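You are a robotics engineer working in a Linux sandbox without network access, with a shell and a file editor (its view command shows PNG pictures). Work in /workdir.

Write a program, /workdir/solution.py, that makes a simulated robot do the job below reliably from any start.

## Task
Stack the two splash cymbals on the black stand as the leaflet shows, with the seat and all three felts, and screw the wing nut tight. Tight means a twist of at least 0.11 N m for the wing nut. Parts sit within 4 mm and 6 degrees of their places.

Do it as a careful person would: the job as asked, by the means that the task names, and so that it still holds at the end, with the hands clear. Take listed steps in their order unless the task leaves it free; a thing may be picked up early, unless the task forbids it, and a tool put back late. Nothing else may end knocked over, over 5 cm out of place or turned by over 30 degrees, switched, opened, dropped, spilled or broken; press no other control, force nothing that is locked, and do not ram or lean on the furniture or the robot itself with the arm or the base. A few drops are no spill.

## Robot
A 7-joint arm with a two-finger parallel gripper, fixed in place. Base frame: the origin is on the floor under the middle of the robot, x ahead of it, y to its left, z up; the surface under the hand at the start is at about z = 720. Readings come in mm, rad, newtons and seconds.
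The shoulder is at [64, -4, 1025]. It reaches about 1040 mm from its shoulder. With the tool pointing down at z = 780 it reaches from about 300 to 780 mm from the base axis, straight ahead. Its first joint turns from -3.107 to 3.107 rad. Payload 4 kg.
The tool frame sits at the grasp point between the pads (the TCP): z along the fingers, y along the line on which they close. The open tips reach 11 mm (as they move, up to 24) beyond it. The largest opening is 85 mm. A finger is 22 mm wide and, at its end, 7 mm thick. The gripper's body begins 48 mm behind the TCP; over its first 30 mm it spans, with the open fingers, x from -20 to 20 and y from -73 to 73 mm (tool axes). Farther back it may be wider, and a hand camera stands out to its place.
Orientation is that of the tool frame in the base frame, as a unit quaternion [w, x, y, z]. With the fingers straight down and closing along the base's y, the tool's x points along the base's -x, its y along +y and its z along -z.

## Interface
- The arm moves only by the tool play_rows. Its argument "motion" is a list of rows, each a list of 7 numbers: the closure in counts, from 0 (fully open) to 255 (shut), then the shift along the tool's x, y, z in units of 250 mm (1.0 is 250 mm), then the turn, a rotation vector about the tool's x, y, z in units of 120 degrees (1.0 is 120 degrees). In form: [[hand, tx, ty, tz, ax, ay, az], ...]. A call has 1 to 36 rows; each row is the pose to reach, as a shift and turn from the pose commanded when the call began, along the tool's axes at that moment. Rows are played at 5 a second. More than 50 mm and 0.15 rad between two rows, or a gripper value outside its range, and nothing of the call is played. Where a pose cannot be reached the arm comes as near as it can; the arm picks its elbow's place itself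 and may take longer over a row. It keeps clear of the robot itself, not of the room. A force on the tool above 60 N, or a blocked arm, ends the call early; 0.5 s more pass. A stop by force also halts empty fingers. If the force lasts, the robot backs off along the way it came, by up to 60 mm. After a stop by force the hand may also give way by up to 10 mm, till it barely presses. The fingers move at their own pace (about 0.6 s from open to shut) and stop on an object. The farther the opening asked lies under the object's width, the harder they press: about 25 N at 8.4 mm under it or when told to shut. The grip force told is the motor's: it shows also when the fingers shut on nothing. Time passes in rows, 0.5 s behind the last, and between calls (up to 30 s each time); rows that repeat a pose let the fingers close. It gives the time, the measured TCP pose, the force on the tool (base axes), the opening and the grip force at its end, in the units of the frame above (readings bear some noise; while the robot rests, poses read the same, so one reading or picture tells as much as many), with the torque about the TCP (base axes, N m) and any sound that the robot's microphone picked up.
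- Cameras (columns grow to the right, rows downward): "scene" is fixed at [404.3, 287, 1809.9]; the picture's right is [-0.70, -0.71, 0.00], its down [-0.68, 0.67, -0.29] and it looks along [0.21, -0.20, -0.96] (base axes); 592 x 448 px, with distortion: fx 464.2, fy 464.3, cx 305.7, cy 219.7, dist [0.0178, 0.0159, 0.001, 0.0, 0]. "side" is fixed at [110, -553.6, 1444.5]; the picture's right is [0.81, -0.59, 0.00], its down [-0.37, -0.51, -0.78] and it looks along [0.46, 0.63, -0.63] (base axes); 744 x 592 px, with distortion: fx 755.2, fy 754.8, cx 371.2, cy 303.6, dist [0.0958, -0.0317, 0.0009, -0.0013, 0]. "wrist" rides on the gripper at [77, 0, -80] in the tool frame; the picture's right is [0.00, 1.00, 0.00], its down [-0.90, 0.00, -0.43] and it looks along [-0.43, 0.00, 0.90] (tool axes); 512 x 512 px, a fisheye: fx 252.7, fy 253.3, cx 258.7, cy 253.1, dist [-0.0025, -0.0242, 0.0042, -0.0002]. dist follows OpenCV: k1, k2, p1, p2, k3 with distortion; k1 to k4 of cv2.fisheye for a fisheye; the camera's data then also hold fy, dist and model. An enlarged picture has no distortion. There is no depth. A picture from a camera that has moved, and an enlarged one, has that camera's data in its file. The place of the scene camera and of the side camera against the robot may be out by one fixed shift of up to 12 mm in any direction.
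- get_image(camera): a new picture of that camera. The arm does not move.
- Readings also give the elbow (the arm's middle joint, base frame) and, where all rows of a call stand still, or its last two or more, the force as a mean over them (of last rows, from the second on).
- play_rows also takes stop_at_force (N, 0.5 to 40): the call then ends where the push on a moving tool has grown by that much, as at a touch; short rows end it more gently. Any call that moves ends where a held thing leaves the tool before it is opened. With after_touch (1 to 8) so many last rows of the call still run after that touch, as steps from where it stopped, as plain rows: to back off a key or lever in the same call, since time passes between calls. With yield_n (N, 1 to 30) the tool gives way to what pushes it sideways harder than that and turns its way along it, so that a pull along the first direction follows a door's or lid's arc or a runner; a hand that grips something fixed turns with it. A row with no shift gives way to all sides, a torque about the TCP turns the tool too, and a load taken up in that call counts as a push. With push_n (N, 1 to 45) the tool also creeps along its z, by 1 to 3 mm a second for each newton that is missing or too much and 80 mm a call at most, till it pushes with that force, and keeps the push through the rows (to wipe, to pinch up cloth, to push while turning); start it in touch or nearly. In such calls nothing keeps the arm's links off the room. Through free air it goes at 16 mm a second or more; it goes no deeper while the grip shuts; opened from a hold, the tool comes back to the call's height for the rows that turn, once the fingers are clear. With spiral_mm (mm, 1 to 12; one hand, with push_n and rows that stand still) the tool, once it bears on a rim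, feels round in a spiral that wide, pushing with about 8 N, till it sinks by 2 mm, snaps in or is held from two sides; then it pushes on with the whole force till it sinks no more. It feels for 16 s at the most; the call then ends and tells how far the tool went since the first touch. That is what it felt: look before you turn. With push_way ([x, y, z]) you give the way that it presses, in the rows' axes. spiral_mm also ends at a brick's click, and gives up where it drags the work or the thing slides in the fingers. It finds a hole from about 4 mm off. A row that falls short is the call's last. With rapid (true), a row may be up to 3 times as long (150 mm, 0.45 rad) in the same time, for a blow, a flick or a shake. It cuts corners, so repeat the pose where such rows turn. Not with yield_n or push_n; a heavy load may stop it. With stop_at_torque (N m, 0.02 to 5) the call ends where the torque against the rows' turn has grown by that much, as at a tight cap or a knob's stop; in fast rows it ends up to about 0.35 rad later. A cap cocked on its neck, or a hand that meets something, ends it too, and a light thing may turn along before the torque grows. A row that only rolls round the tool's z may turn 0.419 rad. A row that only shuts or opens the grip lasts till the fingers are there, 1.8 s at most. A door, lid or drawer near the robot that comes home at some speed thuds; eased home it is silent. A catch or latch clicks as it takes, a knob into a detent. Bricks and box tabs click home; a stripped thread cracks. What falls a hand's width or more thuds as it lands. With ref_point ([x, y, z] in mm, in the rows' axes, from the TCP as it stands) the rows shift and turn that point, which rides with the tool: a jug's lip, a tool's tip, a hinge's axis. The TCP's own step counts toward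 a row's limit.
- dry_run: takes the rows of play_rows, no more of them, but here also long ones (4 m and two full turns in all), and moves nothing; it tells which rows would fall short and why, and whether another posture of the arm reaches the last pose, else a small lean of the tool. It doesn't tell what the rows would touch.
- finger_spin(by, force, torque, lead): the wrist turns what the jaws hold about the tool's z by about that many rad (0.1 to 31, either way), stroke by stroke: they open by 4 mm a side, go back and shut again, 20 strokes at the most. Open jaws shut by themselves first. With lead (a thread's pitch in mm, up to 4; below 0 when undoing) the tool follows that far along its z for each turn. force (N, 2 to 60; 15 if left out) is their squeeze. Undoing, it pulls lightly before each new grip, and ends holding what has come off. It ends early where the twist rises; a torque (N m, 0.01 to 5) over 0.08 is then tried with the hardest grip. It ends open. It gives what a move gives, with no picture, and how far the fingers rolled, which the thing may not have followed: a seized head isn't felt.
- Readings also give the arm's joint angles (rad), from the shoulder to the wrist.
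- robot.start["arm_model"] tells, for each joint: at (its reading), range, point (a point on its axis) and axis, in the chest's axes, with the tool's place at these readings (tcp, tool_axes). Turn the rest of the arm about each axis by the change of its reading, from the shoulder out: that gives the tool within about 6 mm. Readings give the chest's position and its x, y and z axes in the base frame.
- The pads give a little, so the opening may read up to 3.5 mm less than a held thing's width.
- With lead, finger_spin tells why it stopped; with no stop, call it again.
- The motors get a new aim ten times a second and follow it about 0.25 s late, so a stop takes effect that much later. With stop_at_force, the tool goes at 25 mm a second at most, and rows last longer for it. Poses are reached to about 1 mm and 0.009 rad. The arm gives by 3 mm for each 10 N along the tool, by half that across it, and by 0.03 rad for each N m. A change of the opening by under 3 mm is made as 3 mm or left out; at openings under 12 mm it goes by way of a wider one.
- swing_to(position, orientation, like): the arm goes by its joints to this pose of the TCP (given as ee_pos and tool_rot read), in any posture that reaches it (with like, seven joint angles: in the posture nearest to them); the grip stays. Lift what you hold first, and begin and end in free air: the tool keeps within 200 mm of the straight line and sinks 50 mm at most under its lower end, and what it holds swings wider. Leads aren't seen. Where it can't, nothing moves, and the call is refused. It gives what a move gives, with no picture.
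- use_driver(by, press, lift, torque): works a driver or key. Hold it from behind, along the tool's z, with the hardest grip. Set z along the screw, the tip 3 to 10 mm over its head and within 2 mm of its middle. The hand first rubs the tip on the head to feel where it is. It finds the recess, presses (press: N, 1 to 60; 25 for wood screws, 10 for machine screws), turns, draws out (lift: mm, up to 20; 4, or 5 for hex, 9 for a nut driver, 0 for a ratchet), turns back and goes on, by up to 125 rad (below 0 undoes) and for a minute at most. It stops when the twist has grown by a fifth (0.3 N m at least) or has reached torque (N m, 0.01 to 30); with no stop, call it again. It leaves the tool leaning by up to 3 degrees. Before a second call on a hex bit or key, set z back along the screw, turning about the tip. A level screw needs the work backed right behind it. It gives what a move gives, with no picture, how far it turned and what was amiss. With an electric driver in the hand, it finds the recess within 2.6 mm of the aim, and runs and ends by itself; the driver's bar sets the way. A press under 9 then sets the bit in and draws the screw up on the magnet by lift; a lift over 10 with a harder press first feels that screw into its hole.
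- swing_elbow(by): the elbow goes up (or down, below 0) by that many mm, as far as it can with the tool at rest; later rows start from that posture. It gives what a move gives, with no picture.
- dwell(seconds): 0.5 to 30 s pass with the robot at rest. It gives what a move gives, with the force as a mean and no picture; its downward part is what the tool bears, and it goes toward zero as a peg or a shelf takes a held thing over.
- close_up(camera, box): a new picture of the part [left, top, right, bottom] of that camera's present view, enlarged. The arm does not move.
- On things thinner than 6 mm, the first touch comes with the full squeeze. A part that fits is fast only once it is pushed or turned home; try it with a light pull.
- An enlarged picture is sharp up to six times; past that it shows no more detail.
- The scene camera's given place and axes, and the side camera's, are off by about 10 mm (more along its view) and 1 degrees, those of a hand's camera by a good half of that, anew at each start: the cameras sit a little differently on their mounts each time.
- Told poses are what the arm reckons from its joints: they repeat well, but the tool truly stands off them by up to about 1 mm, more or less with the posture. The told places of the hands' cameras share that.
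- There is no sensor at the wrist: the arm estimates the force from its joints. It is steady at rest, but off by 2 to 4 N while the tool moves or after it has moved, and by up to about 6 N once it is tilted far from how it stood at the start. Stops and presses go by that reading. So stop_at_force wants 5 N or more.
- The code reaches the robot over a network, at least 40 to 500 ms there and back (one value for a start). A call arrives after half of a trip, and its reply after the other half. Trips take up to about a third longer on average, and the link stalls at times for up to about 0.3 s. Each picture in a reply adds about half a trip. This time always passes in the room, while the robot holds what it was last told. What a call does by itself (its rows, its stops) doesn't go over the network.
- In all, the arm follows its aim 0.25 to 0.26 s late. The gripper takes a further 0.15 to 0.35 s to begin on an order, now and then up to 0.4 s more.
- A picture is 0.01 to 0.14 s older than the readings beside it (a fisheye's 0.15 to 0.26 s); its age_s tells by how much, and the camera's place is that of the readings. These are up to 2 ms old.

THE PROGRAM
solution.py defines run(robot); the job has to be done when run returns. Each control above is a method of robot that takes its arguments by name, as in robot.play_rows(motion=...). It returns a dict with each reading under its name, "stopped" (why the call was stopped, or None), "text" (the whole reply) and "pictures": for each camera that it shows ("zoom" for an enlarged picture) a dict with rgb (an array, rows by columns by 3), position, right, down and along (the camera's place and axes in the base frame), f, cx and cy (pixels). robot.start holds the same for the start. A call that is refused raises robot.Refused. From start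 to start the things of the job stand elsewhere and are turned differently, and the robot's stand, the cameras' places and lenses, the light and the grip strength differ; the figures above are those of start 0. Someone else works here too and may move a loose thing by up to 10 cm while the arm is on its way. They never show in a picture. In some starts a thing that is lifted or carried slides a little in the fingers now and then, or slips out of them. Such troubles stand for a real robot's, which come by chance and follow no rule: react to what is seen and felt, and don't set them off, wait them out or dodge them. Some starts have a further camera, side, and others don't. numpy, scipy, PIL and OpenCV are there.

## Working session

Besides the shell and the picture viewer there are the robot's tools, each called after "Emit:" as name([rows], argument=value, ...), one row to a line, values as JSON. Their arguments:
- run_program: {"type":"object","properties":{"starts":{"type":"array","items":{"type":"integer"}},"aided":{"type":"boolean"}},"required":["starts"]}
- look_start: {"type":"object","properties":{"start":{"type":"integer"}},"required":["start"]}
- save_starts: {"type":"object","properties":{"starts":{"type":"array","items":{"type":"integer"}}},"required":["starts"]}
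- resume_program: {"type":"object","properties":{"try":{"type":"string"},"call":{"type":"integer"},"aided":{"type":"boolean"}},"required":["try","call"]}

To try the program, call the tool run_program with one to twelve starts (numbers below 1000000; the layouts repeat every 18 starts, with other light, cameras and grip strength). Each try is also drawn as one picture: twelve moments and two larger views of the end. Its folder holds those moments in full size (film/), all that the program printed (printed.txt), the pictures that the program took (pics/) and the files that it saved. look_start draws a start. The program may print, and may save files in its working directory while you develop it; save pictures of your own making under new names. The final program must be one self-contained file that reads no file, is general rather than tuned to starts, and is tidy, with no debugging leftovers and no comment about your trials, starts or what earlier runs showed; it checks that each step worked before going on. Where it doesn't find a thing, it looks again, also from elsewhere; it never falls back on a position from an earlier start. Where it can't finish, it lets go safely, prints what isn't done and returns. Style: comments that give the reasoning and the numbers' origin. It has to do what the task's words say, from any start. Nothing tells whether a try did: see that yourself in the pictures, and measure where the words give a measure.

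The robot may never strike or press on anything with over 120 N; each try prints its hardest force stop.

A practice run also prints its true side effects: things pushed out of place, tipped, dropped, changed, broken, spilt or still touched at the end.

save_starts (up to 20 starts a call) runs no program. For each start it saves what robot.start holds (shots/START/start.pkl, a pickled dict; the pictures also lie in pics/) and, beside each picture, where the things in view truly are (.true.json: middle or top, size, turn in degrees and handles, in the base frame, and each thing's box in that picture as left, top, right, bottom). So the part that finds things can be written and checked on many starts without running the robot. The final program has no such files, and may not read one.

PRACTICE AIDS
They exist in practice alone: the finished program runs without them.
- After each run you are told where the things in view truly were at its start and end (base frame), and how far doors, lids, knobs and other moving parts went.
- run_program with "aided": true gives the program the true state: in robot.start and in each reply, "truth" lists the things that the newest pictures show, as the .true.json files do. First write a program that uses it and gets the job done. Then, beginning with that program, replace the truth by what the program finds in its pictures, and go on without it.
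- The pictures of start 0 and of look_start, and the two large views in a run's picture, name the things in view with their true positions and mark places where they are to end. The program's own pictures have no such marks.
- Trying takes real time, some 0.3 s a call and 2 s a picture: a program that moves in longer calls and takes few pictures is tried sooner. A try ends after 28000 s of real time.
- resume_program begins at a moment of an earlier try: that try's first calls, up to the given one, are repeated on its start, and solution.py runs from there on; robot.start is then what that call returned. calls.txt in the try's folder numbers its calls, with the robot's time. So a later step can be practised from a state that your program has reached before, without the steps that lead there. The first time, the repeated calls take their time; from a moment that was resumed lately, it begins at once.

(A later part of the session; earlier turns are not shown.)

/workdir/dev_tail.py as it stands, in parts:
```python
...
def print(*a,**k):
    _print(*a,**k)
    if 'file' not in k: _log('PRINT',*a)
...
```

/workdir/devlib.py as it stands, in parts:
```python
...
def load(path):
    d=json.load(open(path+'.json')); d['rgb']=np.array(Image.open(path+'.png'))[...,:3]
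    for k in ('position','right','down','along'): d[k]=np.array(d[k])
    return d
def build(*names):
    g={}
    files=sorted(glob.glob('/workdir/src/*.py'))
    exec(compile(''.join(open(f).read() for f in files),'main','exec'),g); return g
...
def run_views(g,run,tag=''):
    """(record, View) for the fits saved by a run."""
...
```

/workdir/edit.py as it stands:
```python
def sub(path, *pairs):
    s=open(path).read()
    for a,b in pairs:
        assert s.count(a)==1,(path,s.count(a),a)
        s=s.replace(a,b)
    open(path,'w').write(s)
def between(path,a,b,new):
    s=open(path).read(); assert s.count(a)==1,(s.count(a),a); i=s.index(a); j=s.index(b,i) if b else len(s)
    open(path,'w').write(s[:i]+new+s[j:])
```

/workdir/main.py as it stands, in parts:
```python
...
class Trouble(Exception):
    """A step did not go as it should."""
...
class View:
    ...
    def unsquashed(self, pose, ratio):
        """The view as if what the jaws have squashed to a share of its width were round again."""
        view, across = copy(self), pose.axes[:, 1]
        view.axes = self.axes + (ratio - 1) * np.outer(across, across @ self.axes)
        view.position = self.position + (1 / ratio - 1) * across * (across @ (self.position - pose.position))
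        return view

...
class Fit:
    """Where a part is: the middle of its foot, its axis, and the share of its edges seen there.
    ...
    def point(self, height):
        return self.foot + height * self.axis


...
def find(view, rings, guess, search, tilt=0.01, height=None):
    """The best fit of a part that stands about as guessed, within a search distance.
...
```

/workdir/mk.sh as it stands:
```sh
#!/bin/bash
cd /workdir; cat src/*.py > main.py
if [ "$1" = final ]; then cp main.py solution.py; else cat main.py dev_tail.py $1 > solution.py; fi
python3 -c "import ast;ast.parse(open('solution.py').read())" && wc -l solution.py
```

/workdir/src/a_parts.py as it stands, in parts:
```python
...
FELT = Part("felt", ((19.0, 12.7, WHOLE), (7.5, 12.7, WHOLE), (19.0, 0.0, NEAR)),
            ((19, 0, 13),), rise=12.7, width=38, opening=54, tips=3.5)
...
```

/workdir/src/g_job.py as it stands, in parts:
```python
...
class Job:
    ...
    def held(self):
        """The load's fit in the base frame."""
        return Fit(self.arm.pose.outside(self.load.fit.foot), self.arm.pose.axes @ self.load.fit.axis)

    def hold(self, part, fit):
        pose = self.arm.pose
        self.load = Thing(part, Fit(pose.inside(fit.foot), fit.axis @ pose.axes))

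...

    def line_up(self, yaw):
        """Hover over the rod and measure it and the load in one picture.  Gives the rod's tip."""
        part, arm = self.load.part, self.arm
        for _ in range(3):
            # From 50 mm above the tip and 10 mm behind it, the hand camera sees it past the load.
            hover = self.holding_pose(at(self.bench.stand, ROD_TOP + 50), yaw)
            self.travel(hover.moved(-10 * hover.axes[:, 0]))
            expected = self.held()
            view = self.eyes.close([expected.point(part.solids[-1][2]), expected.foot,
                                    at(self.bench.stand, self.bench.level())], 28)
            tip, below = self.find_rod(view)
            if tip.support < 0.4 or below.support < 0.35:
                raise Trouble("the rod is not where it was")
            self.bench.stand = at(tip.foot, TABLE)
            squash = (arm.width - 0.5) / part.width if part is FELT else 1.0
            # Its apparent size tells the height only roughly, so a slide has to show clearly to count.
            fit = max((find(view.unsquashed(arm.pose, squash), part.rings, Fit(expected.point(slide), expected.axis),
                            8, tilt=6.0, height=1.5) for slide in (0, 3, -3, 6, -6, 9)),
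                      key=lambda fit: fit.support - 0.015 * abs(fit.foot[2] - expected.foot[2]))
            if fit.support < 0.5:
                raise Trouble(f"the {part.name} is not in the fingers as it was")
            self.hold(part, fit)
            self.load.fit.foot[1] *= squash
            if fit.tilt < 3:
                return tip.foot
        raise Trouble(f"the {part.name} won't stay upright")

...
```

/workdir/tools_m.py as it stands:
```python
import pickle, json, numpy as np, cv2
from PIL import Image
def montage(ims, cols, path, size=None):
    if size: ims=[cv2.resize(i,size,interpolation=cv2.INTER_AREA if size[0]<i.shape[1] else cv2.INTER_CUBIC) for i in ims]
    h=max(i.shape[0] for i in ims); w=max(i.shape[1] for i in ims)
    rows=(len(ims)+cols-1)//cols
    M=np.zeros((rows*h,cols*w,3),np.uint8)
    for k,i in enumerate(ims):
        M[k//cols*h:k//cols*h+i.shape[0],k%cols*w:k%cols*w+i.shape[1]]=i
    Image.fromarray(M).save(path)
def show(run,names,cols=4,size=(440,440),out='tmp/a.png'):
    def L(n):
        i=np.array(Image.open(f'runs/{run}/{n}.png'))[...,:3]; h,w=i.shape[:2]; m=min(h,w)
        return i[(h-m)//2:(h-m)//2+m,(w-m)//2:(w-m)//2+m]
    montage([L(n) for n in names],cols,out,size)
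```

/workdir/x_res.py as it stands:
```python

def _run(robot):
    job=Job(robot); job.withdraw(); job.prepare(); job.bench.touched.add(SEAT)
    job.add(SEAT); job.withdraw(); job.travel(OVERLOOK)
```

```bash
cd /workdir && cat > t20.py <<'E'
from devlib import *
from multiprocessing import Pool
import os
g=build()
SL=(12,9,6,3,0,-3,-6,-9,-12,-15,-18)
def job(run):
    out=[]
    try: R=list(run_views(g,run,'_'))
    except Exception as e: return []
    last=None
    for d,v in R:
        if d['pic']==last or d['search']!=8 or 'height' not in d['k']: continue
        last=d['pic']
        part=[p for p in (g['SEAT'],g['FELT'],g['NUT']) if p.rings[0]==d['rings'][0]]
        if not part: continue
        part=part[0]; E=g['Fit'](*d['guess'])
        F=[g['find'](v,part.rings,g['Fit'](E.point(s),E.axis),8,tilt=6.0,height=1.5) for s in SL]
        T=None
        if d['truth']:
            c=[t for t in d['truth'] if part.name.split()[-1] in t['name'] and t['centre'][2]>880]
            if c: T=np.array(c[0]['centre'])-E.foot
        out.append((run,d['n'],part.name,np.array([[*(f.foot-E.foot),f.support,f.tilt] for f in F]),T))
    return out
runs=[r for r in sorted(os.listdir('runs')) if r[:3]>='020' and os.path.exists(f'runs/{r}/data.pkl')]
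with Pool(2) as p: A=[x for o in p.map(job,runs) for x in o]
pickle.dump(A,open('tmp/slides.pkl','wb'))
for run,n,name,F,T in A:
    if name=='seat' and T is not None:
        dz=T[2]-23
        if abs(dz)>2.5: print(run,n,'true dz %.1f'%dz,' '.join('%.0f:%.2f'%(f[2],f[3]) for f in F))
print()
k=0
for run,n,name,F,T in A:
    if name=='seat' and T is not None:
        dz=T[2]-23
        if abs(dz)<=2.5 and k<12: k+=1; print(run,n,'true dz %.1f'%dz,' '.join('%.0f:%.2f'%(f[2],f[3]) for f in F))
E
OMP_NUM_THREADS=1 timeout 570 python3 t20.py
```

```text
022_start61 26 true dz 6.3 13:0.54 9:0.59 5:0.72 3:0.60 1:0.61 -3:0.48 -6:0.51 -9:0.54 -12:0.47 -15:0.50 -18:0.35
022_start66 22 true dz 3.2 12:0.52 9:0.57 6:0.60 2:0.68 0:0.73 -3:0.60 -6:0.57 -9:0.54 -12:0.50 -15:0.54 -18:0.47
022_start67 29 true dz 3.1 12:0.54 9:0.50 6:0.59 2:0.73 0:0.73 -3:0.63 -5:0.58 -9:0.56 -12:0.42 -15:0.42 -18:0.39
025_start71 26 true dz 4.9 12:0.51 8:0.62 5:0.75 3:0.72 0:0.60 -3:0.55 -6:0.48 -9:0.47 -12:0.47 -15:0.49 -18:0.48
027_start97 21 true dz 9.0 12:0.63 9:0.65 6:0.70 3:0.54 -0:0.54 -3:0.50 -6:0.45 -9:0.44 -12:0.42 -15:0.39 -18:0.44
028_start44 43 true dz -3.7 12:0.42 9:0.56 6:0.55 3:0.46 -0:0.61 -3:0.78 -6:0.76 -8:0.74 -12:0.49 -15:0.53 -18:0.48
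033_start112 35 true dz -11.5 12:0.29 9:0.35 6:0.34 3:0.40 -0:0.54 -3:0.52 -6:0.49 -10:0.62 -13:0.69 -15:0.74 -18:0.64
033_start112 44 true dz -10.5 12:0.41 9:0.42 6:0.45 3:0.50 -0:0.53 -3:0.53 -6:0.55 -9:0.54 -12:0.48 -15:0.49 -18:0.47
033_start112 53 true dz -9.2 12:0.38 9:0.46 6:0.51 3:0.57 -0:0.52 -3:0.61 -6:0.60 -10:0.69 -11:0.63 -15:0.51 -18:0.49

022_start58 22 true dz -0.2 12:0.43 9:0.48 6:0.59 2:0.75 -1:0.79 -3:0.70 -6:0.64 -9:0.55 -12:0.56 -15:0.57 -18:0.52
022_start59 35 true dz -0.3 12:0.48 9:0.55 6:0.54 2:0.64 -1:0.75 -2:0.72 -6:0.63 -9:0.49 -12:0.53 -15:0.45 -18:0.48
022_start60 14 true dz -0.1 12:0.41 9:0.51 6:0.50 3:0.64 -0:0.74 -3:0.57 -6:0.55 -8:0.50 -12:0.47 -15:0.49 -18:0.46
022_start62 41 true dz -0.5 12:0.50 9:0.55 6:0.56 2:0.75 -0:0.72 -3:0.66 -6:0.61 -9:0.55 -12:0.47 -15:0.50 -18:0.45
022_start63 16 true dz 0.3 12:0.53 9:0.59 6:0.60 3:0.62 -0:0.73 -3:0.69 -6:0.59 -9:0.49 -12:0.52 -15:0.50 -18:0.47
022_start64 23 true dz -0.5 12:0.40 9:0.52 6:0.50 2:0.75 -1:0.76 -3:0.64 -6:0.62 -8:0.51 -12:0.46 -15:0.45 -18:0.49
022_start65 20 true dz -0.0 12:0.36 9:0.49 6:0.49 2:0.63 -1:0.75 -3:0.74 -6:0.65 -8:0.64 -12:0.48 -15:0.45 -18:0.44
022_start68 21 true dz 0.4 12:0.38 9:0.54 6:0.50 2:0.77 -0:0.76 -3:0.65 -6:0.62 -9:0.52 -12:0.50 -15:0.48 -18:0.50
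022_start69 17 true dz 0.1 12:0.37 9:0.50 6:0.52 2:0.72 -0:0.75 -3:0.63 -5:0.58 -9:0.50 -12:0.46 -15:0.45 -18:0.45
023_start70 38 true dz -0.4 12:0.41 9:0.49 6:0.48 3:0.56 -1:0.70 -3:0.67 -6:0.58 -9:0.47 -12:0.44 -15:0.46 -18:0.40
023_start71 15 true dz 0.3 12:0.39 9:0.44 6:0.50 3:0.64 -1:0.79 -3:0.76 -6:0.63 -8:0.59 -12:0.45 -15:0.50 -18:0.46
023_start72 21 true dz -0.2 12:0.44 9:0.60 6:0.59 3:0.57 -1:0.75 -3:0.72 -6:0.64 -8:0.62 -12:0.53 -15:0.55 -18:0.52
```

```bash
cd /workdir && python3 - <<'E'
import pickle,numpy as np
A=pickle.load(open('tmp/slides.pkl','rb'))
SL=np.array((12,9,6,3,0,-3,-6,-9,-12,-15,-18))
for run,n,name,F,T in A:
    o=np.where((SL<=9)&(SL>=-6),F[:,3]-0.015*np.abs(F[:,2]),-9).argmax()
    w=np.where(SL>=-15,F[:,3]-np.minimum(0.015*np.abs(F[:,2]),0.08),-9).argmax()
    if o!=w: print(run,n,name,F[o].round(2),F[w].round(2),T)
E
python3 - <<'E'
import sys; sys.path.insert(0,'/workdir')
from edit import sub
sub('/workdir/src/g_job.py',("""8, tilt=6.0, height=1.5) for slide in (0, 3, -3, 6, -6, 9)),
                      key=lambda fit: fit.support - 0.015 * abs(fit.foot[2] - expected.foot[2]))""",
"""8, tilt=6.0, height=1.5) for slide in range(-15, 13, 3)),
                      key=lambda fit: fit.support - min(0.015 * abs(fit.foot[2] - expected.foot[2]), 0.08))"""))
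E
cd /workdir && sed -n 150,260p src/c_rings.py
```

```text
024_start76 39 felt [ 2.33 -1.04  6.83  0.86  1.51] [ 3.89 -0.91  8.59  0.88  3.01] [ 2.27848614  0.1294135  11.40123457]
025_start71 26 seat [2.25 0.49 3.36 0.72 2.46] [3.05 0.46 5.45 0.75 1.04] [ 3.23280988  0.96707802 27.89867666]
026_start71 74 felt [1.75 0.18 6.83 0.8  1.49] [3.37 0.77 8.77 0.81 2.87] [ 1.34320445  1.18560903 11.59654266]
030_start71 54 felt [ 1.31 -2.85  6.91  0.87  1.3 ] [ 3.03 -2.86  8.82  0.87  2.83] [ 0.05126873  0.58131099 11.8964198 ]
033_start112 35 seat [ 8.5   1.02 -0.02  0.54  2.49] [ -1.37  -0.18 -15.01   0.74   1.8 ] [ 2.00097566  0.68085296 11.49883955]
033_start112 53 seat [-3.34 -0.84 -3.02  0.61  1.89] [-5.64 -0.92 -9.77  0.69  3.73] [-5.18514512 -0.03432794 13.78350897]
def edge_field(view, spot, slack):
    """A picture's edge directions, each spread by some slack (mm) as seen at a spot."""
    pixel = np.linalg.norm(spot - view.position) / view.picture["f"]
    return blur(np.dstack(edge_directions(view.colours, max(1.0, 0.4 / pixel))), slack / pixel)


def alignments(view, field, pieces):
    """For sets of short lines (sets, n, 2, 3), how well the picture's edges run along each of them."""
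    pixels = view.project(pieces)
    right, down = np.moveaxis(pixels[:, :, 1] - pixels[:, :, 0], -1, 0)
    length = np.hypot(right, down) + 1e-6
    edges = sample(field, pixels.mean(2))
    along = edges[..., 0] * (right ** 2 - down ** 2) - edges[..., 1] * 2 * right * down
    return along / length / length.mean(1, keepdims=True)


NUDGES = np.array(list(product((0, -1, 1), repeat=3)))


def outline_support(view, pieces, play):
    """The share of an outline that has an edge along it, within some play."""
    field = edge_field(view, pieces[0, 0], 0.2)
    return float(alignments(view, field, pieces + play * NUDGES[:, None, None]).max(0).mean())


def find_wings(view, nut):
    """The direction of an upright nut's wings, and how much of their outline shows."""
    def face(side, corners):
        return np.concatenate([strokes([(end * r, 2.5 * side, z) for r, z in corners]) for end in (1, -1)])

    angles = np.arange(0.0, 180, 2)
    both = np.concatenate([face(1, WING[:-1]), face(-1, WING[:-1])])
    turned = np.array([nut.foot + both @ rot("z", angle).T for angle in angles])
    angle = angles[alignments(view, edge_field(view, nut.foot, 0.5), turned).mean(1).argmax()]
    near = np.sign((view.position - nut.foot) @ rot("z", angle)[:, 1])
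    in_view = np.concatenate([face(near, WING[:-1]), face(-near, WING[:3])])
    return float(angle), outline_support(view, nut.foot + in_view @ rot("z", angle).T, 0.6)


# The parts that may fall over, as tubes: (radius, bore, from, to).
TUBES = {NUT: ((10.8, 4.3, 0, 17),), SEAT: ((20.0, 4.55, 0, 8), (6.25, 4.55, 8, 46))}
# How they then lie: the height of the axis at 12 mm from the foot, and (pitch, rolls).  The nut rests on its
# side, rolled by up to 20 degrees onto a wing, or on its head; the seat on its disc's rim and its sleeve's end.
LYING = {NUT: (11.0, ((0, (-18, 0, 18)), (44, (0,)))), SEAT: (17.4, ((20, (0,)),))}
EDGES = {part: np.concatenate(
    [strokes([(end * r, side, z) for r, z in WING], 3) for end in (1, -1) for side in (2.5, -2.5) if part is NUT]
    + [strokes([(r * np.cos(a), r * np.sin(a), z) for a in np.linspace(0, 2 * np.pi, 17 if r < 15 else 33)], 1)
       for radius, bore, *ends in tubes for r in (radius, bore) for z in ends]) for part, tubes in TUBES.items()}


def outline(part, sight):
    """The edges of a part that show from a direction of its own frame, about the point 12 mm up its axis."""
    side = unit(np.cross(sight, UP) + 1e-9)
    flanks = [strokes([r * side + low * UP, r * side + high * UP], (high - low) // 4)
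              for radius, _, low, high in TUBES[part] for r in (radius, -radius)]
    edges = np.concatenate([EDGES[part], *flanks])
    # An edge is hidden where the line of sight from it passes through a tube or a wing.
    x, y, z = (edges.mean(1) + np.arange(1.5, 40, 1.5)[:, None, None] * sight).T
    hidden = np.any([(np.hypot(x, y) < radius - 0.4) & (z > low + 0.2) & (z < high - 0.2)
                     for radius, _, low, high in TUBES[part]], axis=0)
    if part is NUT:
        hidden |= (np.abs(y) < 2.3) & np.all([(r1 - r0) * (z - z0) < (z1 - z0) * (np.abs(x) - r0)
                                              for (r0, z0), (r1, z1) in zip(WING, WING[1:] + WING[:1])], axis=0)
    return edges[~hidden.any(1)] - 12 * UP


def find_fallen(view, part, place, search):
    """The best fit of a nut or seat that lies on its side near a place."""
    fields = {slack: edge_field(view, place, slack) for slack in (1.2, 0.8, 0.5, 0.3)}
    height, attitudes = LYING[part]

    def in_view(middle, frame):
        return outline(part, unit(view.position - middle) @ frame)

    def best_of(middles, frames, slack):
        middles = middles.reshape(-1, 3)
        pieces = in_view(middles.mean(0), frames[0]) @ frames.transpose(0, 2, 1)[:, None]
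        sets = (middles[:, None, None, None] + pieces).reshape(-1, *pieces.shape[1:])
        scores = alignments(view, fields[slack], sets).mean(1)
        return scores.max(), middles[scores.argmax() // len(frames)], frames[scores.argmax() % len(frames)]

    places, guesses, fits = grid(place + height * UP, search, 2.5), [], []
    for pitch, rolls in attitudes:
        frames = [from_aside(yaw, pitch, 1) @ rot("z", roll) for yaw in range(0, 360, 10) for roll in rolls]
        guesses += sorted((best_of(places, frame[None], 1.2) for frame in frames), key=lambda guess: guess[0])[-4:]
    for _, middle, frame in guesses:
        for step in (1.2, 1.2, 0.8, 0.8, 0.5, 0.5, 0.3, 0.3):
            ways = np.array([*view.axes.T[:2], 0.02 * (middle - view.position)])     # right, down, farther
            _, middle, frame = best_of(middle + step * NUDGES @ ways, rotvec(0.06 * step * NUDGES) @ frame, step)
        support = outline_support(view, middle + in_view(middle, frame) @ frame.T, 0.35)
        fits.append(Fit(view.slide(middle, place[2] + height) - 12 * frame[:, 2], frame[:, 2], support))
    return max(fits, key=lambda fit: fit.support)


def ring_tone(view, fit, radius, height):
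    """The typical red, green and blue tone round a ring of a part."""
    return np.median(tone(view.plan(ring_points(fit, radius, height)[0][None])[0][0]), axis=0)


def is_red(view, fit):
    """Felt is about 0.8 redder than green in tone, grey things about 0."""
    red, green, blue = ring_tone(view, fit, 13.0, 12.7)
    return red - green > 0.35 and green - blue < 0.25
```

```bash
cd /workdir && python3 - <<'E'
import sys; sys.path.insert(0,'/workdir')
from edit import sub
sub('/workdir/src/g_job.py',("""            squash = (arm.width - 0.5) / part.width if part is FELT else 1.0
            # Its apparent size tells the height only roughly, so a slide has to show clearly to count.
            fit = max((find(view.unsquashed(arm.pose, squash), part.rings, Fit(expected.point(slide), expected.axis),
                            8, tilt=6.0, height=1.5) for slide in range(-15, 13, 3)),
                      key=lambda fit: fit.support - min(0.015 * abs(fit.foot[2] - expected.foot[2]), 0.08))
            if fit.support < 0.5:
                raise Trouble(f"the {part.name} is not in the fingers as it was")
            self.hold(part, fit)
            self.load.fit.foot[1] *= squash
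            if fit.tilt < 3:
                return tip.foot
""","""            if self.see_load(view).tilt < 3:
                return tip.foot
"""),
("""    def line_up(self, yaw):
""",'''    def see_load(self, view):
        """Measure how a small part sits in the jaws; it may have slid along the pads."""
        part, expected = self.load.part, self.held()
        squash = (self.arm.width - 0.5) / part.width if part is FELT else 1.0
        view = view.unsquashed(self.arm.pose, squash)

        def best_of(*slides):
            """Its apparent size tells the height only roughly, so a slide has to show clearly to count."""
            return max((find(view, part.rings, Fit(expected.point(slide), expected.axis), 8, tilt=6.0, height=1.5)
                        for slide in slides), key=lambda fit: fit.support - 0.015 * abs(fit.foot[2] - expected.foot[2]))

        fit = best_of(0, 3, -3, 6, -6, 9)
        if fit.support < 0.65:      # at its true height a part has 0.7 or more
            fit = max(fit, best_of(-9, -12, -15, 12), key=lambda fit: fit.support)
        if fit.support < 0.5:
            raise Trouble(f"the {part.name} is not in the fingers as it was")
        self.hold(part, fit)
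        self.load.fit.foot[1] *= squash
        return fit

    def line_up(self, yaw):
'''))
E
awk 'length>120' src/*.py; sed -n '/def line_up/,/def thread/p' src/g_job.py; ./mk.sh x_res.py
```

```text
    def line_up(self, yaw):
        """Hover over the rod and measure it and the load in one picture.  Gives the rod's tip."""
        part, arm = self.load.part, self.arm
        for _ in range(3):
            # From 50 mm above the tip and 10 mm behind it, the hand camera sees it past the load.
            hover = self.holding_pose(at(self.bench.stand, ROD_TOP + 50), yaw)
            self.travel(hover.moved(-10 * hover.axes[:, 0]))
            expected = self.held()
            view = self.eyes.close([expected.point(part.solids[-1][2]), expected.foot,
                                    at(self.bench.stand, self.bench.level())], 28)
            tip, below = self.find_rod(view)
            if tip.support < 0.4 or below.support < 0.35:
                raise Trouble("the rod is not where it was")
            self.bench.stand = at(tip.foot, TABLE)
            if self.see_load(view).tilt < 3:
                return tip.foot
        raise Trouble(f"the {part.name} won't stay upright")

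    def thread(self, part):
1851 solution.py
```

Emit:
resume_program(try="031_start112", call=29, aided=true)

```text
start 112: the program ran to its end; ended at 162 s after 59 calls; force stops 0; side effects: none; picture: runs/034_start112/film.png
truly, at the start (base frame, mm): cymbal stand middle [681.0, -7.0, 795.0], turned -95.0 degrees; cymbal seat middle [761.0, 128.0, 743.0], turned 107.0 degrees; cymbal felt middle [848.0, -40.0, 726.0], turned 19.0 degrees; large splash cymbal middle [717.0, 258.0, 780.0], turned -116.0 degrees; cymbal felt middle [545.0, 9.0, 726.0], turned -102.0 degrees; small splash cymbal middle [587.0, -208.0, 781.0], turned -96.0 degrees; cymbal felt middle [573.0, 208.0, 726.0], turned -6.0 degrees; wing nut middle [689.0, 141.0, 732.0], turned 153.0 degrees
truly, at the end (base frame, mm): cymbal stand middle [681.0, -7.0, 796.0], turned -95.0 degrees; cymbal seat middle [681.0, -7.0, 828.0], turned 113.0 degrees; cymbal felt middle [848.0, -40.0, 726.0], turned 19.0 degrees; large splash cymbal middle [717.0, 258.0, 780.0], turned -116.0 degrees; cymbal felt middle [545.0, 9.0, 726.0], turned -102.0 degrees; small splash cymbal middle [587.0, -208.0, 781.0], turned -96.0 degrees; cymbal felt middle [573.0, 208.0, 726.0], turned -6.0 degrees; wing nut middle [689.0, 141.0, 732.0], turned 153.0 degrees; cymbal rest middle [587.0, -208.0, 760.0], turned -96.0 degrees
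```

```bash
cd /workdir && d=$(ls -d runs/*_start112 | tail -1); echo $d; grep -E "GRIP|TRUE cymbal seat|PRINT|STOP|see_load" $d/log.txt | cut -c1-170 | tail -36
```

```text
runs/034_start112
   0.0       TRUE cymbal seat [621.0, 68.0, 733.0] tilt 109 yaw -147.0 [703.0, 764.0]
  95.3    GRIP seat [620.5  89.4 741.2] (15, 10, array([ 0. ,  0.9,  0. ,  1.5, -0.4,  0.7, -1.5]))
  95.3    GRIP seat [620.5  89.4 741.2] (15, 10, array([ 0. ,  0.9,  0. ,  1.5, -0.4,  0.7, -1.5]))
 113.5       TRUE cymbal seat [620.0, 68.0, 733.0] tilt 109 yaw -146.0 [702.0, 764.0]
 115.0       TRUE cymbal seat [618.0, 55.0, 778.0] tilt 109 yaw -146.0 [747.0, 809.0]
 118.6       TRUE cymbal seat [505.0, 108.0, 766.0] tilt 35 yaw 136.0 [733.0, 799.0]
 119.9       TRUE cymbal seat [506.0, 108.0, 752.0] tilt 35 yaw 136.0 [719.0, 784.0]
 121.8       TRUE cymbal seat [496.0, 118.0, 743.0] tilt 0 yaw 135.0 [720.0, 766.0]
 132.0    GRIP seat [493.8 117.3 720. ] (0, 58, array([ 0.3,  0.7,  0. ,  1.8, -0. ,  0.6,  0.1]))
 143.9       TRUE cymbal seat [497.0, 118.0, 743.0] tilt 0 yaw 133.0 [720.0, 766.0]
 146.2       TRUE cymbal seat [497.0, 117.0, 915.0] tilt 0 yaw 133.0 [892.0, 938.0]
 149.0       TRUE cymbal seat [674.0, -7.0, 944.0] tilt 0 yaw 114.0 [921.0, 967.0]
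 149.0       TRUE cymbal seat [674.0, -6.0, 944.0] tilt 0 yaw 114.0 [921.0, 967.0]
 149.0    FIND f035 <genexpr><best_of<see_load seat [671.8  -7.  920.7] d [-0.4 -0.  -0.5] tilt 0.2 sup 0.72
 149.0    FIND f036 <genexpr><best_of<see_load seat [672.9  -7.1 924.1] d [ 0.7 -0.1 -0.1] tilt 1.6 sup 0.58
 149.0    FIND f037 <genexpr><best_of<see_load seat [670.6  -6.8 918. ] d [-1.6  0.2 -0.2] tilt 2.1 sup 0.73
 149.0    FIND f038 <genexpr><best_of<see_load seat [678.   -8.1 927. ] d [ 5.8 -1.1 -0.2] tilt 0.4 sup 0.48
 149.0    FIND f039 <genexpr><best_of<see_load seat [665.7  -6.6 915.1] d [-6.5  0.4 -0.1] tilt 0.7 sup 0.61
 149.0    FIND f040 <genexpr><best_of<see_load seat [679.3  -8.6 930.2] d [ 7.1 -1.6  0. ] tilt 1.2 sup 0.53
 151.0       TRUE cymbal seat [681.0, -7.0, 900.0] tilt 0 yaw 113.0 [877.0, 923.0]
 154.7       TRUE cymbal seat [681.0, -7.0, 829.0] tilt 0 yaw 113.0 [806.0, 852.0]
 156.4       TRUE cymbal seat [681.0, -7.0, 828.0] tilt 0 yaw 113.0 [805.0, 851.0]
```

```bash
cd /workdir && cp -r src src_v6 && ./mk.sh final && awk 'length>120' solution.py; grep -n "open(\|truth\|_log\|pickle" solution.py; python3 -m pyflakes solution.py 2>&1 | head
```

```text
1749 solution.py
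python3.13: No module named pyflakes
```

Emit:
run_program(starts=[114,115,116,117,118,119,120,121,122,123,124,125])

```text
start 114: the program ran to its end; ended at 594 s after 285 calls; force stops 0; side effects: none; picture: runs/035_start114/film.png
truly, at the start (base frame, mm): cymbal stand middle [642.0, 75.0, 795.0], turned -103.0 degrees; cymbal seat middle [476.0, 37.0, 743.0], turned 171.0 degrees; cymbal felt middle [414.0, -95.0, 726.0], turned -23.0 degrees; large splash cymbal middle [630.0, 398.0, 780.0], turned -126.0 degrees; cymbal felt middle [479.0, -98.0, 726.0], turned -3.0 degrees; small splash cymbal middle [700.0, -224.0, 781.0], turned -78.0 degrees; cymbal felt middle [576.0, 242.0, 726.0], turned -25.0 degrees; wing nut middle [642.0, -99.0, 732.0], turned 129.0 degrees; cymbal rest middle [700.0, -224.0, 760.0], turned -78.0 degrees
truly, at the end (base frame, mm): cymbal stand middle [642.0, 75.0, 795.0], turned -103.0 degrees; cymbal seat middle [641.0, 75.0, 828.0], turned 179.0 degrees; cymbal felt middle [642.0, 75.0, 819.0], turned 4.0 degrees; large splash cymbal middle [641.0, 75.0, 815.0], turned -132.0 degrees; cymbal felt middle [641.0, 74.0, 833.0], turned 26.0 degrees; small splash cymbal middle [641.0, 75.0, 831.0], turned -79.0 degrees; cymbal felt middle [641.0, 75.0, 848.0], turned -74.0 degrees; wing nut middle [642.0, 75.0, 867.0], turned 176.0 degrees
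With the seat: the seat is no longer where it was.  Looking again.
The stack is complete and the wing nut is tight.

start 115: the program ran to its end; ended at 672 s after 366 calls; force stops 0; side effects: none; picture: runs/035_start115/film.png
truly, at the start (base frame, mm): cymbal stand middle [721.0, 21.0, 795.0], turned -75.0 degrees; cymbal seat middle [532.0, 287.0, 743.0], turned 95.0 degrees; cymbal felt middle [654.0, -151.0, 726.0], turned 170.0 degrees; large splash cymbal middle [666.0, 321.0, 780.0], turned -111.0 degrees; cymbal felt middle [738.0, -150.0, 726.0], turned -6.0 degrees; small splash cymbal middle [841.0, -268.0, 781.0], turned -89.0 degrees; cymbal felt middle [737.0, 193.0, 726.0], turned -162.0 degrees; wing nut middle [891.0, 19.0, 732.0], turned 173.0 degrees; cymbal rest middle [841.0, -268.0, 760.0], turned -89.0 degrees
truly, at the end (base frame, mm): cymbal stand middle [723.0, 21.0, 795.0], turned -75.0 degrees; cymbal seat middle [723.0, 21.0, 828.0], turned 67.0 degrees; cymbal felt middle [723.0, 21.0, 819.0], turned -161.0 degrees; large splash cymbal middle [722.0, 22.0, 815.0], turned -112.0 degrees; cymbal felt middle [723.0, 22.0, 847.0], turned 6.0 degrees; small splash cymbal middle [722.0, 21.0, 830.0], turned -89.0 degrees; cymbal felt middle [723.0, 21.0, 833.0], turned -171.0 degrees; wing nut middle [723.0, 21.0, 866.0], turned -49.0 degrees
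With the felt: the felt is no longer where it was.  Looking again.
The stack is complete and the wing nut is tight.

start 116: the program ran to its end; ended at 725 s after 409 calls; force stops 0; side effects: none; picture: runs/035_start116/film.png
truly, at the start (base frame, mm): cymbal stand middle [633.0, 9.0, 795.0], turned -93.0 degrees; cymbal seat middle [468.0, -88.0, 743.0], turned 169.0 degrees; cymbal felt middle [604.0, 246.0, 726.0], turned 46.0 degrees; large splash cymbal middle [498.0, 246.0, 780.0], turned -72.0 degrees; cymbal felt middle [782.0, -108.0, 726.0], turned -118.0 degrees; small splash cymbal middle [570.0, -287.0, 781.0], turned -92.0 degrees; cymbal felt middle [675.0, -133.0, 726.0], turned 83.0 degrees; wing nut middle [333.0, -193.0, 732.0], turned 66.0 degrees; cymbal rest middle [570.0, -287.0, 760.0], turned -92.0 degrees
truly, at the end (base frame, mm): cymbal stand middle [634.0, 9.0, 795.0], turned -93.0 degrees; cymbal seat middle [634.0, 9.0, 828.0], turned 179.0 degrees; cymbal felt middle [633.0, 9.0, 833.0], turned 35.0 degrees; large splash cymbal middle [633.0, 10.0, 815.0], turned -87.0 degrees; cymbal felt middle [635.0, 10.0, 847.0], turned -126.0 degrees; small splash cymbal middle [634.0, 9.0, 831.0], turned -82.0 degrees; cymbal felt middle [633.0, 10.0, 819.0], turned 95.0 degrees; wing nut middle [634.0, 9.0, 866.0], turned 7.0 degrees; cymbal rest middle [499.0, 246.0, 760.0], turned -72.0 degrees
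The stack is complete and the wing nut is tight.

start 117: the program ran to its end; ended at 594 s after 308 calls; force stops 0; side effects: none; picture: runs/035_start117/film.png
truly, at the start (base frame, mm): cymbal stand middle [711.0, 27.0, 795.0], turned -98.0 degrees; cymbal seat middle [455.0, 236.0, 743.0], turned 101.0 degrees; cymbal felt middle [564.0, 67.0, 726.0], turned -95.0 degrees; large splash cymbal middle [517.0, 408.0, 780.0], turned -97.0 degrees; cymbal felt middle [555.0, -39.0, 726.0], turned 130.0 degrees; small splash cymbal middle [548.0, -189.0, 781.0], turned -81.0 degrees; cymbal felt middle [469.0, 30.0, 726.0], turned 131.0 degrees; wing nut middle [378.0, -103.0, 732.0], turned 129.0 degrees; cymbal rest middle [517.0, 408.0, 760.0], turned -97.0 degrees
truly, at the end (base frame, mm): cymbal stand middle [712.0, 27.0, 795.0], turned -98.0 degrees; cymbal seat middle [712.0, 27.0, 828.0], turned 69.0 degrees; cymbal felt middle [713.0, 27.0, 847.0], turned 126.0 degrees; large splash cymbal middle [712.0, 27.0, 815.0], turned -112.0 degrees; cymbal felt middle [711.0, 27.0, 833.0], turned 101.0 degrees; small splash cymbal middle [712.0, 26.0, 831.0], turned -82.0 degrees; cymbal felt middle [711.0, 27.0, 819.0], turned 133.0 degrees; wing nut middle [712.0, 27.0, 866.0], turned -14.0 degrees; cymbal rest middle [549.0, -189.0, 760.0], turned -81.0 degrees
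The stack is complete and the wing nut is tight.

start 118: the program ran to its end; ended at 810 s after 385 calls; force stops 0; side effects: none; picture: runs/035_start118/film.png
truly, at the start (base frame, mm): cymbal stand middle [689.0, -7.0, 795.0], turned 108.0 degrees; cymbal seat middle [718.0, 137.0, 743.0], turned -99.0 degrees; cymbal felt middle [464.0, -188.0, 726.0], turned 125.0 degrees; large splash cymbal middle [582.0, 310.0, 780.0], turned -97.0 degrees; cymbal felt middle [458.0, -53.0, 726.0], turned 167.0 degrees; small splash cymbal middle [751.0, -214.0, 781.0], turned -65.0 degrees; cymbal felt middle [632.0, -147.0, 726.0], turned -70.0 degrees; wing nut middle [511.0, 112.0, 732.0], turned -124.0 degrees
truly, at the end (base frame, mm): cymbal stand middle [690.0, -8.0, 795.0], turned 108.0 degrees; cymbal seat middle [690.0, -8.0, 828.0], turned 118.0 degrees; cymbal felt middle [692.0, -8.0, 819.0], turned 166.0 degrees; large splash cymbal middle [690.0, -8.0, 815.0], turned -128.0 degrees; cymbal felt middle [691.0, -8.0, 833.0], turned -179.0 degrees; small splash cymbal middle [690.0, -9.0, 831.0], turned -65.0 degrees; cymbal felt middle [691.0, -8.0, 848.0], turned 20.0 degrees; wing nut middle [690.0, -8.0, 867.0], turned 112.0 degrees
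With the felt: the felt is no longer where it was.  Looking again.
The stack is complete and the wing nut is tight.

start 119: the program ran to its end; ended at 682 s after 327 calls; force stops 0; side effects: none; picture: runs/035_start119/film.png
truly, at the start (base frame, mm): cymbal stand middle [651.0, -36.0, 795.0], turned -97.0 degrees; cymbal seat middle [480.0, -145.0, 743.0], turned -117.0 degrees; cymbal felt middle [487.0, 35.0, 726.0], turned -144.0 degrees; large splash cymbal middle [620.0, 219.0, 780.0], turned -109.0 degrees; cymbal felt middle [835.0, -122.0, 726.0], turned 157.0 degrees; small splash cymbal middle [638.0, -361.0, 781.0], turned -101.0 degrees; cymbal felt middle [788.0, 81.0, 726.0], turned -139.0 degrees; wing nut middle [670.0, -194.0, 732.0], turned 111.0 degrees; cymbal rest middle [638.0, -361.0, 760.0], turned -101.0 degrees
truly, at the end (base frame, mm): cymbal stand middle [652.0, -36.0, 795.0], turned -97.0 degrees; cymbal seat middle [652.0, -36.0, 828.0], turned -98.0 degrees; cymbal felt middle [653.0, -36.0, 819.0], turned -142.0 degrees; large splash cymbal middle [652.0, -35.0, 815.0], turned -113.0 degrees; cymbal felt middle [653.0, -35.0, 833.0], turned 45.0 degrees; small splash cymbal middle [651.0, -35.0, 831.0], turned -100.0 degrees; cymbal felt middle [652.0, -36.0, 848.0], turned 81.0 degrees; wing nut middle [652.0, -36.0, 867.0], turned 123.0 degrees; cymbal rest middle [620.0, 219.0, 760.0], turned -109.0 degrees
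The stack is complete and the wing nut is tight.

start 120: the program ran to its end; ended at 644 s after 306 calls; force stops 0; side effects: none; picture: runs/035_start120/film.png
truly, at the start (base frame, mm): cymbal stand middle [542.0, 72.0, 795.0], turned 179.0 degrees; cymbal seat middle [451.0, -49.0, 743.0], turned -31.0 degrees; cymbal felt middle [638.0, 226.0, 726.0], turned -47.0 degrees; large splash cymbal middle [562.0, 368.0, 780.0], turned -59.0 degrees; cymbal felt middle [720.0, 20.0, 726.0], turned 45.0 degrees; small splash cymbal middle [700.0, -276.0, 781.0], turned -70.0 degrees; cymbal felt middle [482.0, 187.0, 726.0], turned 15.0 degrees; wing nut middle [544.0, -240.0, 732.0], turned 16.0 degrees; cymbal rest middle [562.0, 368.0, 760.0], turned -59.0 degrees; leaflet middle [869.0, 359.0, 853.0], turned -104.0 degrees
truly, at the end (base frame, mm): cymbal stand middle [542.0, 72.0, 795.0], turned 179.0 degrees; cymbal seat middle [542.0, 72.0, 828.0], turned -12.0 degrees; cymbal felt middle [543.0, 73.0, 847.0], turned 148.0 degrees; large splash cymbal middle [542.0, 73.0, 815.0], turned -74.0 degrees; cymbal felt middle [542.0, 72.0, 819.0], turned 58.0 degrees; small splash cymbal middle [541.0, 72.0, 831.0], turned -54.0 degrees; cymbal felt middle [542.0, 71.0, 833.0], turned -95.0 degrees; wing nut middle [542.0, 72.0, 866.0], turned -144.0 degrees
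The stack is complete and the wing nut is tight.

start 121: the program ran to its end; ended at 897 s after 412 calls; force stops 0; side effects: none; picture: runs/035_start121/film.png
truly, at the start (base frame, mm): cymbal stand middle [729.0, 95.0, 795.0], turned -87.0 degrees; cymbal seat middle [720.0, 280.0, 743.0], turned 117.0 degrees; cymbal felt middle [659.0, -264.0, 726.0], turned 65.0 degrees; large splash cymbal middle [588.0, 357.0, 780.0], turned -71.0 degrees; cymbal felt middle [473.0, -99.0, 726.0], turned 109.0 degrees; small splash cymbal middle [538.0, -250.0, 781.0], turned -109.0 degrees; cymbal felt middle [511.0, 43.0, 726.0], turned 149.0 degrees; wing nut middle [610.0, 88.0, 732.0], turned -63.0 degrees; cymbal rest middle [538.0, -250.0, 760.0], turned -109.0 degrees
truly, at the end (base frame, mm): cymbal stand middle [730.0, 95.0, 795.0], turned -87.0 degrees; cymbal seat middle [731.0, 95.0, 828.0], turned 105.0 degrees; cymbal felt middle [731.0, 95.0, 847.0], turned 94.0 degrees; large splash cymbal middle [730.0, 95.0, 815.0], turned -72.0 degrees; cymbal felt middle [731.0, 95.0, 819.0], turned 127.0 degrees; small splash cymbal middle [731.0, 94.0, 831.0], turned -105.0 degrees; cymbal felt middle [731.0, 95.0, 833.0], turned 152.0 degrees; wing nut middle [730.0, 95.0, 866.0], turned -36.0 degrees; cymbal rest middle [539.0, -250.0, 760.0], turned -109.0 degrees
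The stack is complete and the wing nut is tight.

start 122: the program ran to its end; ended at 583 s after 310 calls; force stops 0; side effects: none; picture: runs/035_start122/film.png
truly, at the start (base frame, mm): cymbal stand middle [679.0, 18.0, 795.0], turned -29.0 degrees; cymbal seat middle [466.0, 206.0, 743.0], turned 69.0 degrees; cymbal felt middle [523.0, 76.0, 726.0], turned 167.0 degrees; large splash cymbal middle [580.0, 412.0, 780.0], turned -115.0 degrees; cymbal felt middle [488.0, -46.0, 726.0], turned 100.0 degrees; small splash cymbal middle [684.0, -201.0, 781.0], turned -75.0 degrees; cymbal felt middle [556.0, 173.0, 726.0], turned 65.0 degrees; wing nut middle [569.0, -208.0, 732.0], turned -141.0 degrees; cymbal rest middle [684.0, -201.0, 760.0], turned -75.0 degrees; cymbal rest middle [580.0, 412.0, 760.0], turned -115.0 degrees
truly, at the end (base frame, mm): cymbal stand middle [679.0, 17.0, 795.0], turned -29.0 degrees; cymbal seat middle [679.0, 18.0, 828.0], turned 37.0 degrees; cymbal felt middle [679.0, 17.0, 833.0], turned 161.0 degrees; large splash cymbal middle [678.0, 17.0, 814.0], turned -130.0 degrees; cymbal felt middle [679.0, 18.0, 819.0], turned 118.0 degrees; small splash cymbal middle [679.0, 17.0, 830.0], turned -76.0 degrees; cymbal felt middle [680.0, 18.0, 847.0], turned 46.0 degrees; wing nut middle [679.0, 17.0, 866.0], turned -69.0 degrees
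The stack is complete and the wing nut is tight.

start 123: the program ran to its end; ended at 728 s after 344 calls; force stops 0; side effects: none; picture: runs/035_start123/film.png
truly, at the start (base frame, mm): cymbal stand middle [595.0, -60.0, 795.0], turned -94.0 degrees; cymbal seat middle [568.0, 115.0, 743.0], turned 26.0 degrees; cymbal felt middle [752.0, -174.0, 726.0], turned 16.0 degrees; large splash cymbal middle [743.0, 255.0, 780.0], turned -83.0 degrees; cymbal felt middle [565.0, -181.0, 726.0], turned -164.0 degrees; small splash cymbal middle [627.0, -342.0, 781.0], turned -83.0 degrees; cymbal felt middle [728.0, -249.0, 726.0], turned -75.0 degrees; wing nut middle [777.0, -56.0, 732.0], turned 178.0 degrees; cymbal rest middle [743.0, 255.0, 760.0], turned -83.0 degrees
truly, at the end (base frame, mm): cymbal stand middle [595.0, -59.0, 795.0], turned -94.0 degrees; cymbal seat middle [595.0, -59.0, 828.0], turned 8.0 degrees; cymbal felt middle [596.0, -59.0, 847.0], turned -107.0 degrees; large splash cymbal middle [595.0, -59.0, 815.0], turned -94.0 degrees; cymbal felt middle [596.0, -58.0, 819.0], turned -174.0 degrees; small splash cymbal middle [595.0, -60.0, 831.0], turned -79.0 degrees; cymbal felt middle [596.0, -59.0, 833.0], turned -78.0 degrees; wing nut middle [595.0, -59.0, 866.0], turned 50.0 degrees
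The stack is complete and the wing nut is tight.

start 124: the program ran to its end; ended at 820 s after 387 calls; force stops 0; side effects: none; picture: runs/035_start124/film.png
truly, at the start (base frame, mm): cymbal stand middle [615.0, 38.0, 795.0], turned -93.0 degrees; cymbal seat middle [530.0, 155.0, 743.0], turned -111.0 degrees; cymbal felt middle [475.0, -87.0, 726.0], turned -70.0 degrees; large splash cymbal middle [670.0, 367.0, 780.0], turned -90.0 degrees; cymbal felt middle [745.0, -68.0, 726.0], turned 85.0 degrees; small splash cymbal middle [740.0, -276.0, 781.0], turned -74.0 degrees; cymbal felt middle [712.0, 201.0, 726.0], turned -125.0 degrees; wing nut middle [833.0, -123.0, 732.0], turned 128.0 degrees; cymbal rest middle [670.0, 367.0, 760.0], turned -90.0 degrees
truly, at the end (base frame, mm): cymbal stand middle [616.0, 38.0, 795.0], turned -93.0 degrees; cymbal seat middle [616.0, 38.0, 828.0], turned -130.0 degrees; cymbal felt middle [617.0, 38.0, 819.0], turned -49.0 degrees; large splash cymbal middle [616.0, 38.0, 815.0], turned -94.0 degrees; cymbal felt middle [617.0, 38.0, 847.0], turned 96.0 degrees; small splash cymbal middle [615.0, 39.0, 830.0], turned -69.0 degrees; cymbal felt middle [616.0, 38.0, 833.0], turned 176.0 degrees; wing nut middle [616.0, 38.0, 866.0], turned -81.0 degrees
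With the felt: the felt is no longer where it was.  Looking again.
The stack is complete and the wing nut is tight.

start 125: the program ran to its end; ended at 781 s after 353 calls; force stops 0; side effects: none; picture: runs/035_start125/film.png
truly, at the start (base frame, mm): cymbal stand middle [555.0, 65.0, 795.0], turned -102.0 degrees; cymbal seat middle [407.0, 298.0, 743.0], turned 34.0 degrees; cymbal felt middle [728.0, 108.0, 726.0], turned 174.0 degrees; large splash cymbal middle [530.0, 331.0, 780.0], turned -95.0 degrees; cymbal felt middle [430.0, 5.0, 726.0], turned -108.0 degrees; small splash cymbal middle [587.0, -249.0, 781.0], turned -91.0 degrees; cymbal felt middle [430.0, 172.0, 726.0], turned -30.0 degrees; wing nut middle [586.0, -164.0, 732.0], turned 14.0 degrees; cymbal rest middle [530.0, 331.0, 760.0], turned -95.0 degrees; leaflet middle [784.0, 403.0, 853.0], turned -80.0 degrees
truly, at the end (base frame, mm): cymbal stand middle [554.0, 64.0, 795.0], turned -102.0 degrees; cymbal seat middle [554.0, 64.0, 828.0], turned -145.0 degrees; cymbal felt middle [554.0, 64.0, 819.0], turned -47.0 degrees; large splash cymbal middle [555.0, 65.0, 815.0], turned -115.0 degrees; cymbal felt middle [554.0, 64.0, 847.0], turned -95.0 degrees; small splash cymbal middle [554.0, 63.0, 831.0], turned -72.0 degrees; cymbal felt middle [554.0, 64.0, 833.0], turned -7.0 degrees; wing nut middle [554.0, 64.0, 866.0], turned -174.0 degrees; cymbal rest middle [587.0, -248.0, 760.0], turned -91.0 degrees
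The stack is complete and the wing nut is tight.
```

View /workdir/runs/035_start121/film.png

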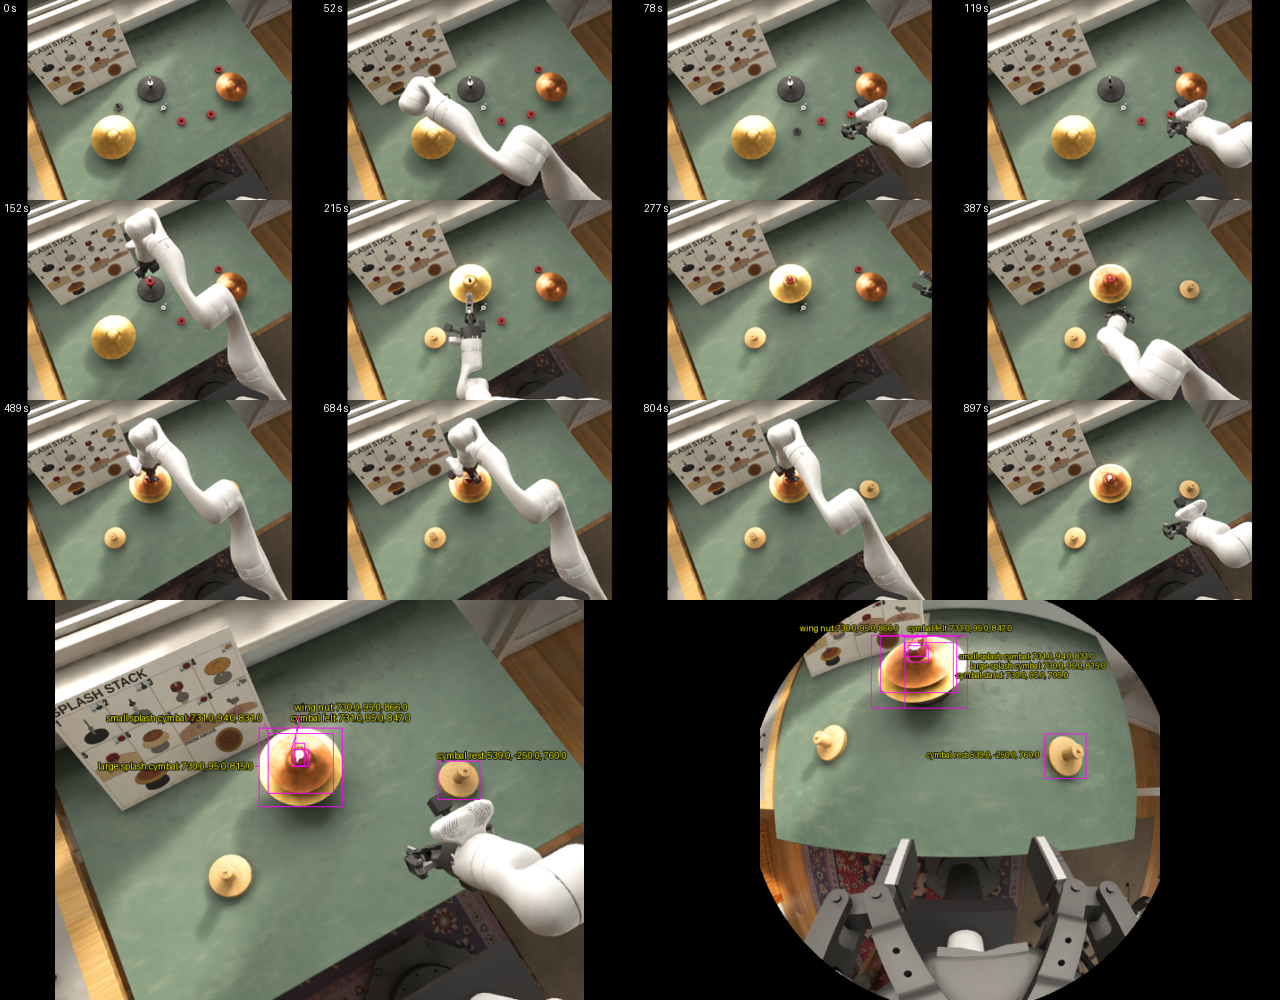

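```bash
cd /workdir; ls runs/035_start121/film | tail -5; for s in 114 115 116 117 118 119 120 121 122 123 124 125; do echo $s $(cat runs/035_start$s/printed.txt | wc -l) $(ls runs/035_start$s/pics/*.png | wc -l); done
```

```text
07_387s.png
08_489s.png
09_684s.png
10_804s.png
11_897s.png
114 2 99
115 2 125
116 1 156
117 1 106
118 2 128
119 1 111
120 1 108
121 1 138
122 1 111
123 1 115
124 2 125
125 1 125
```

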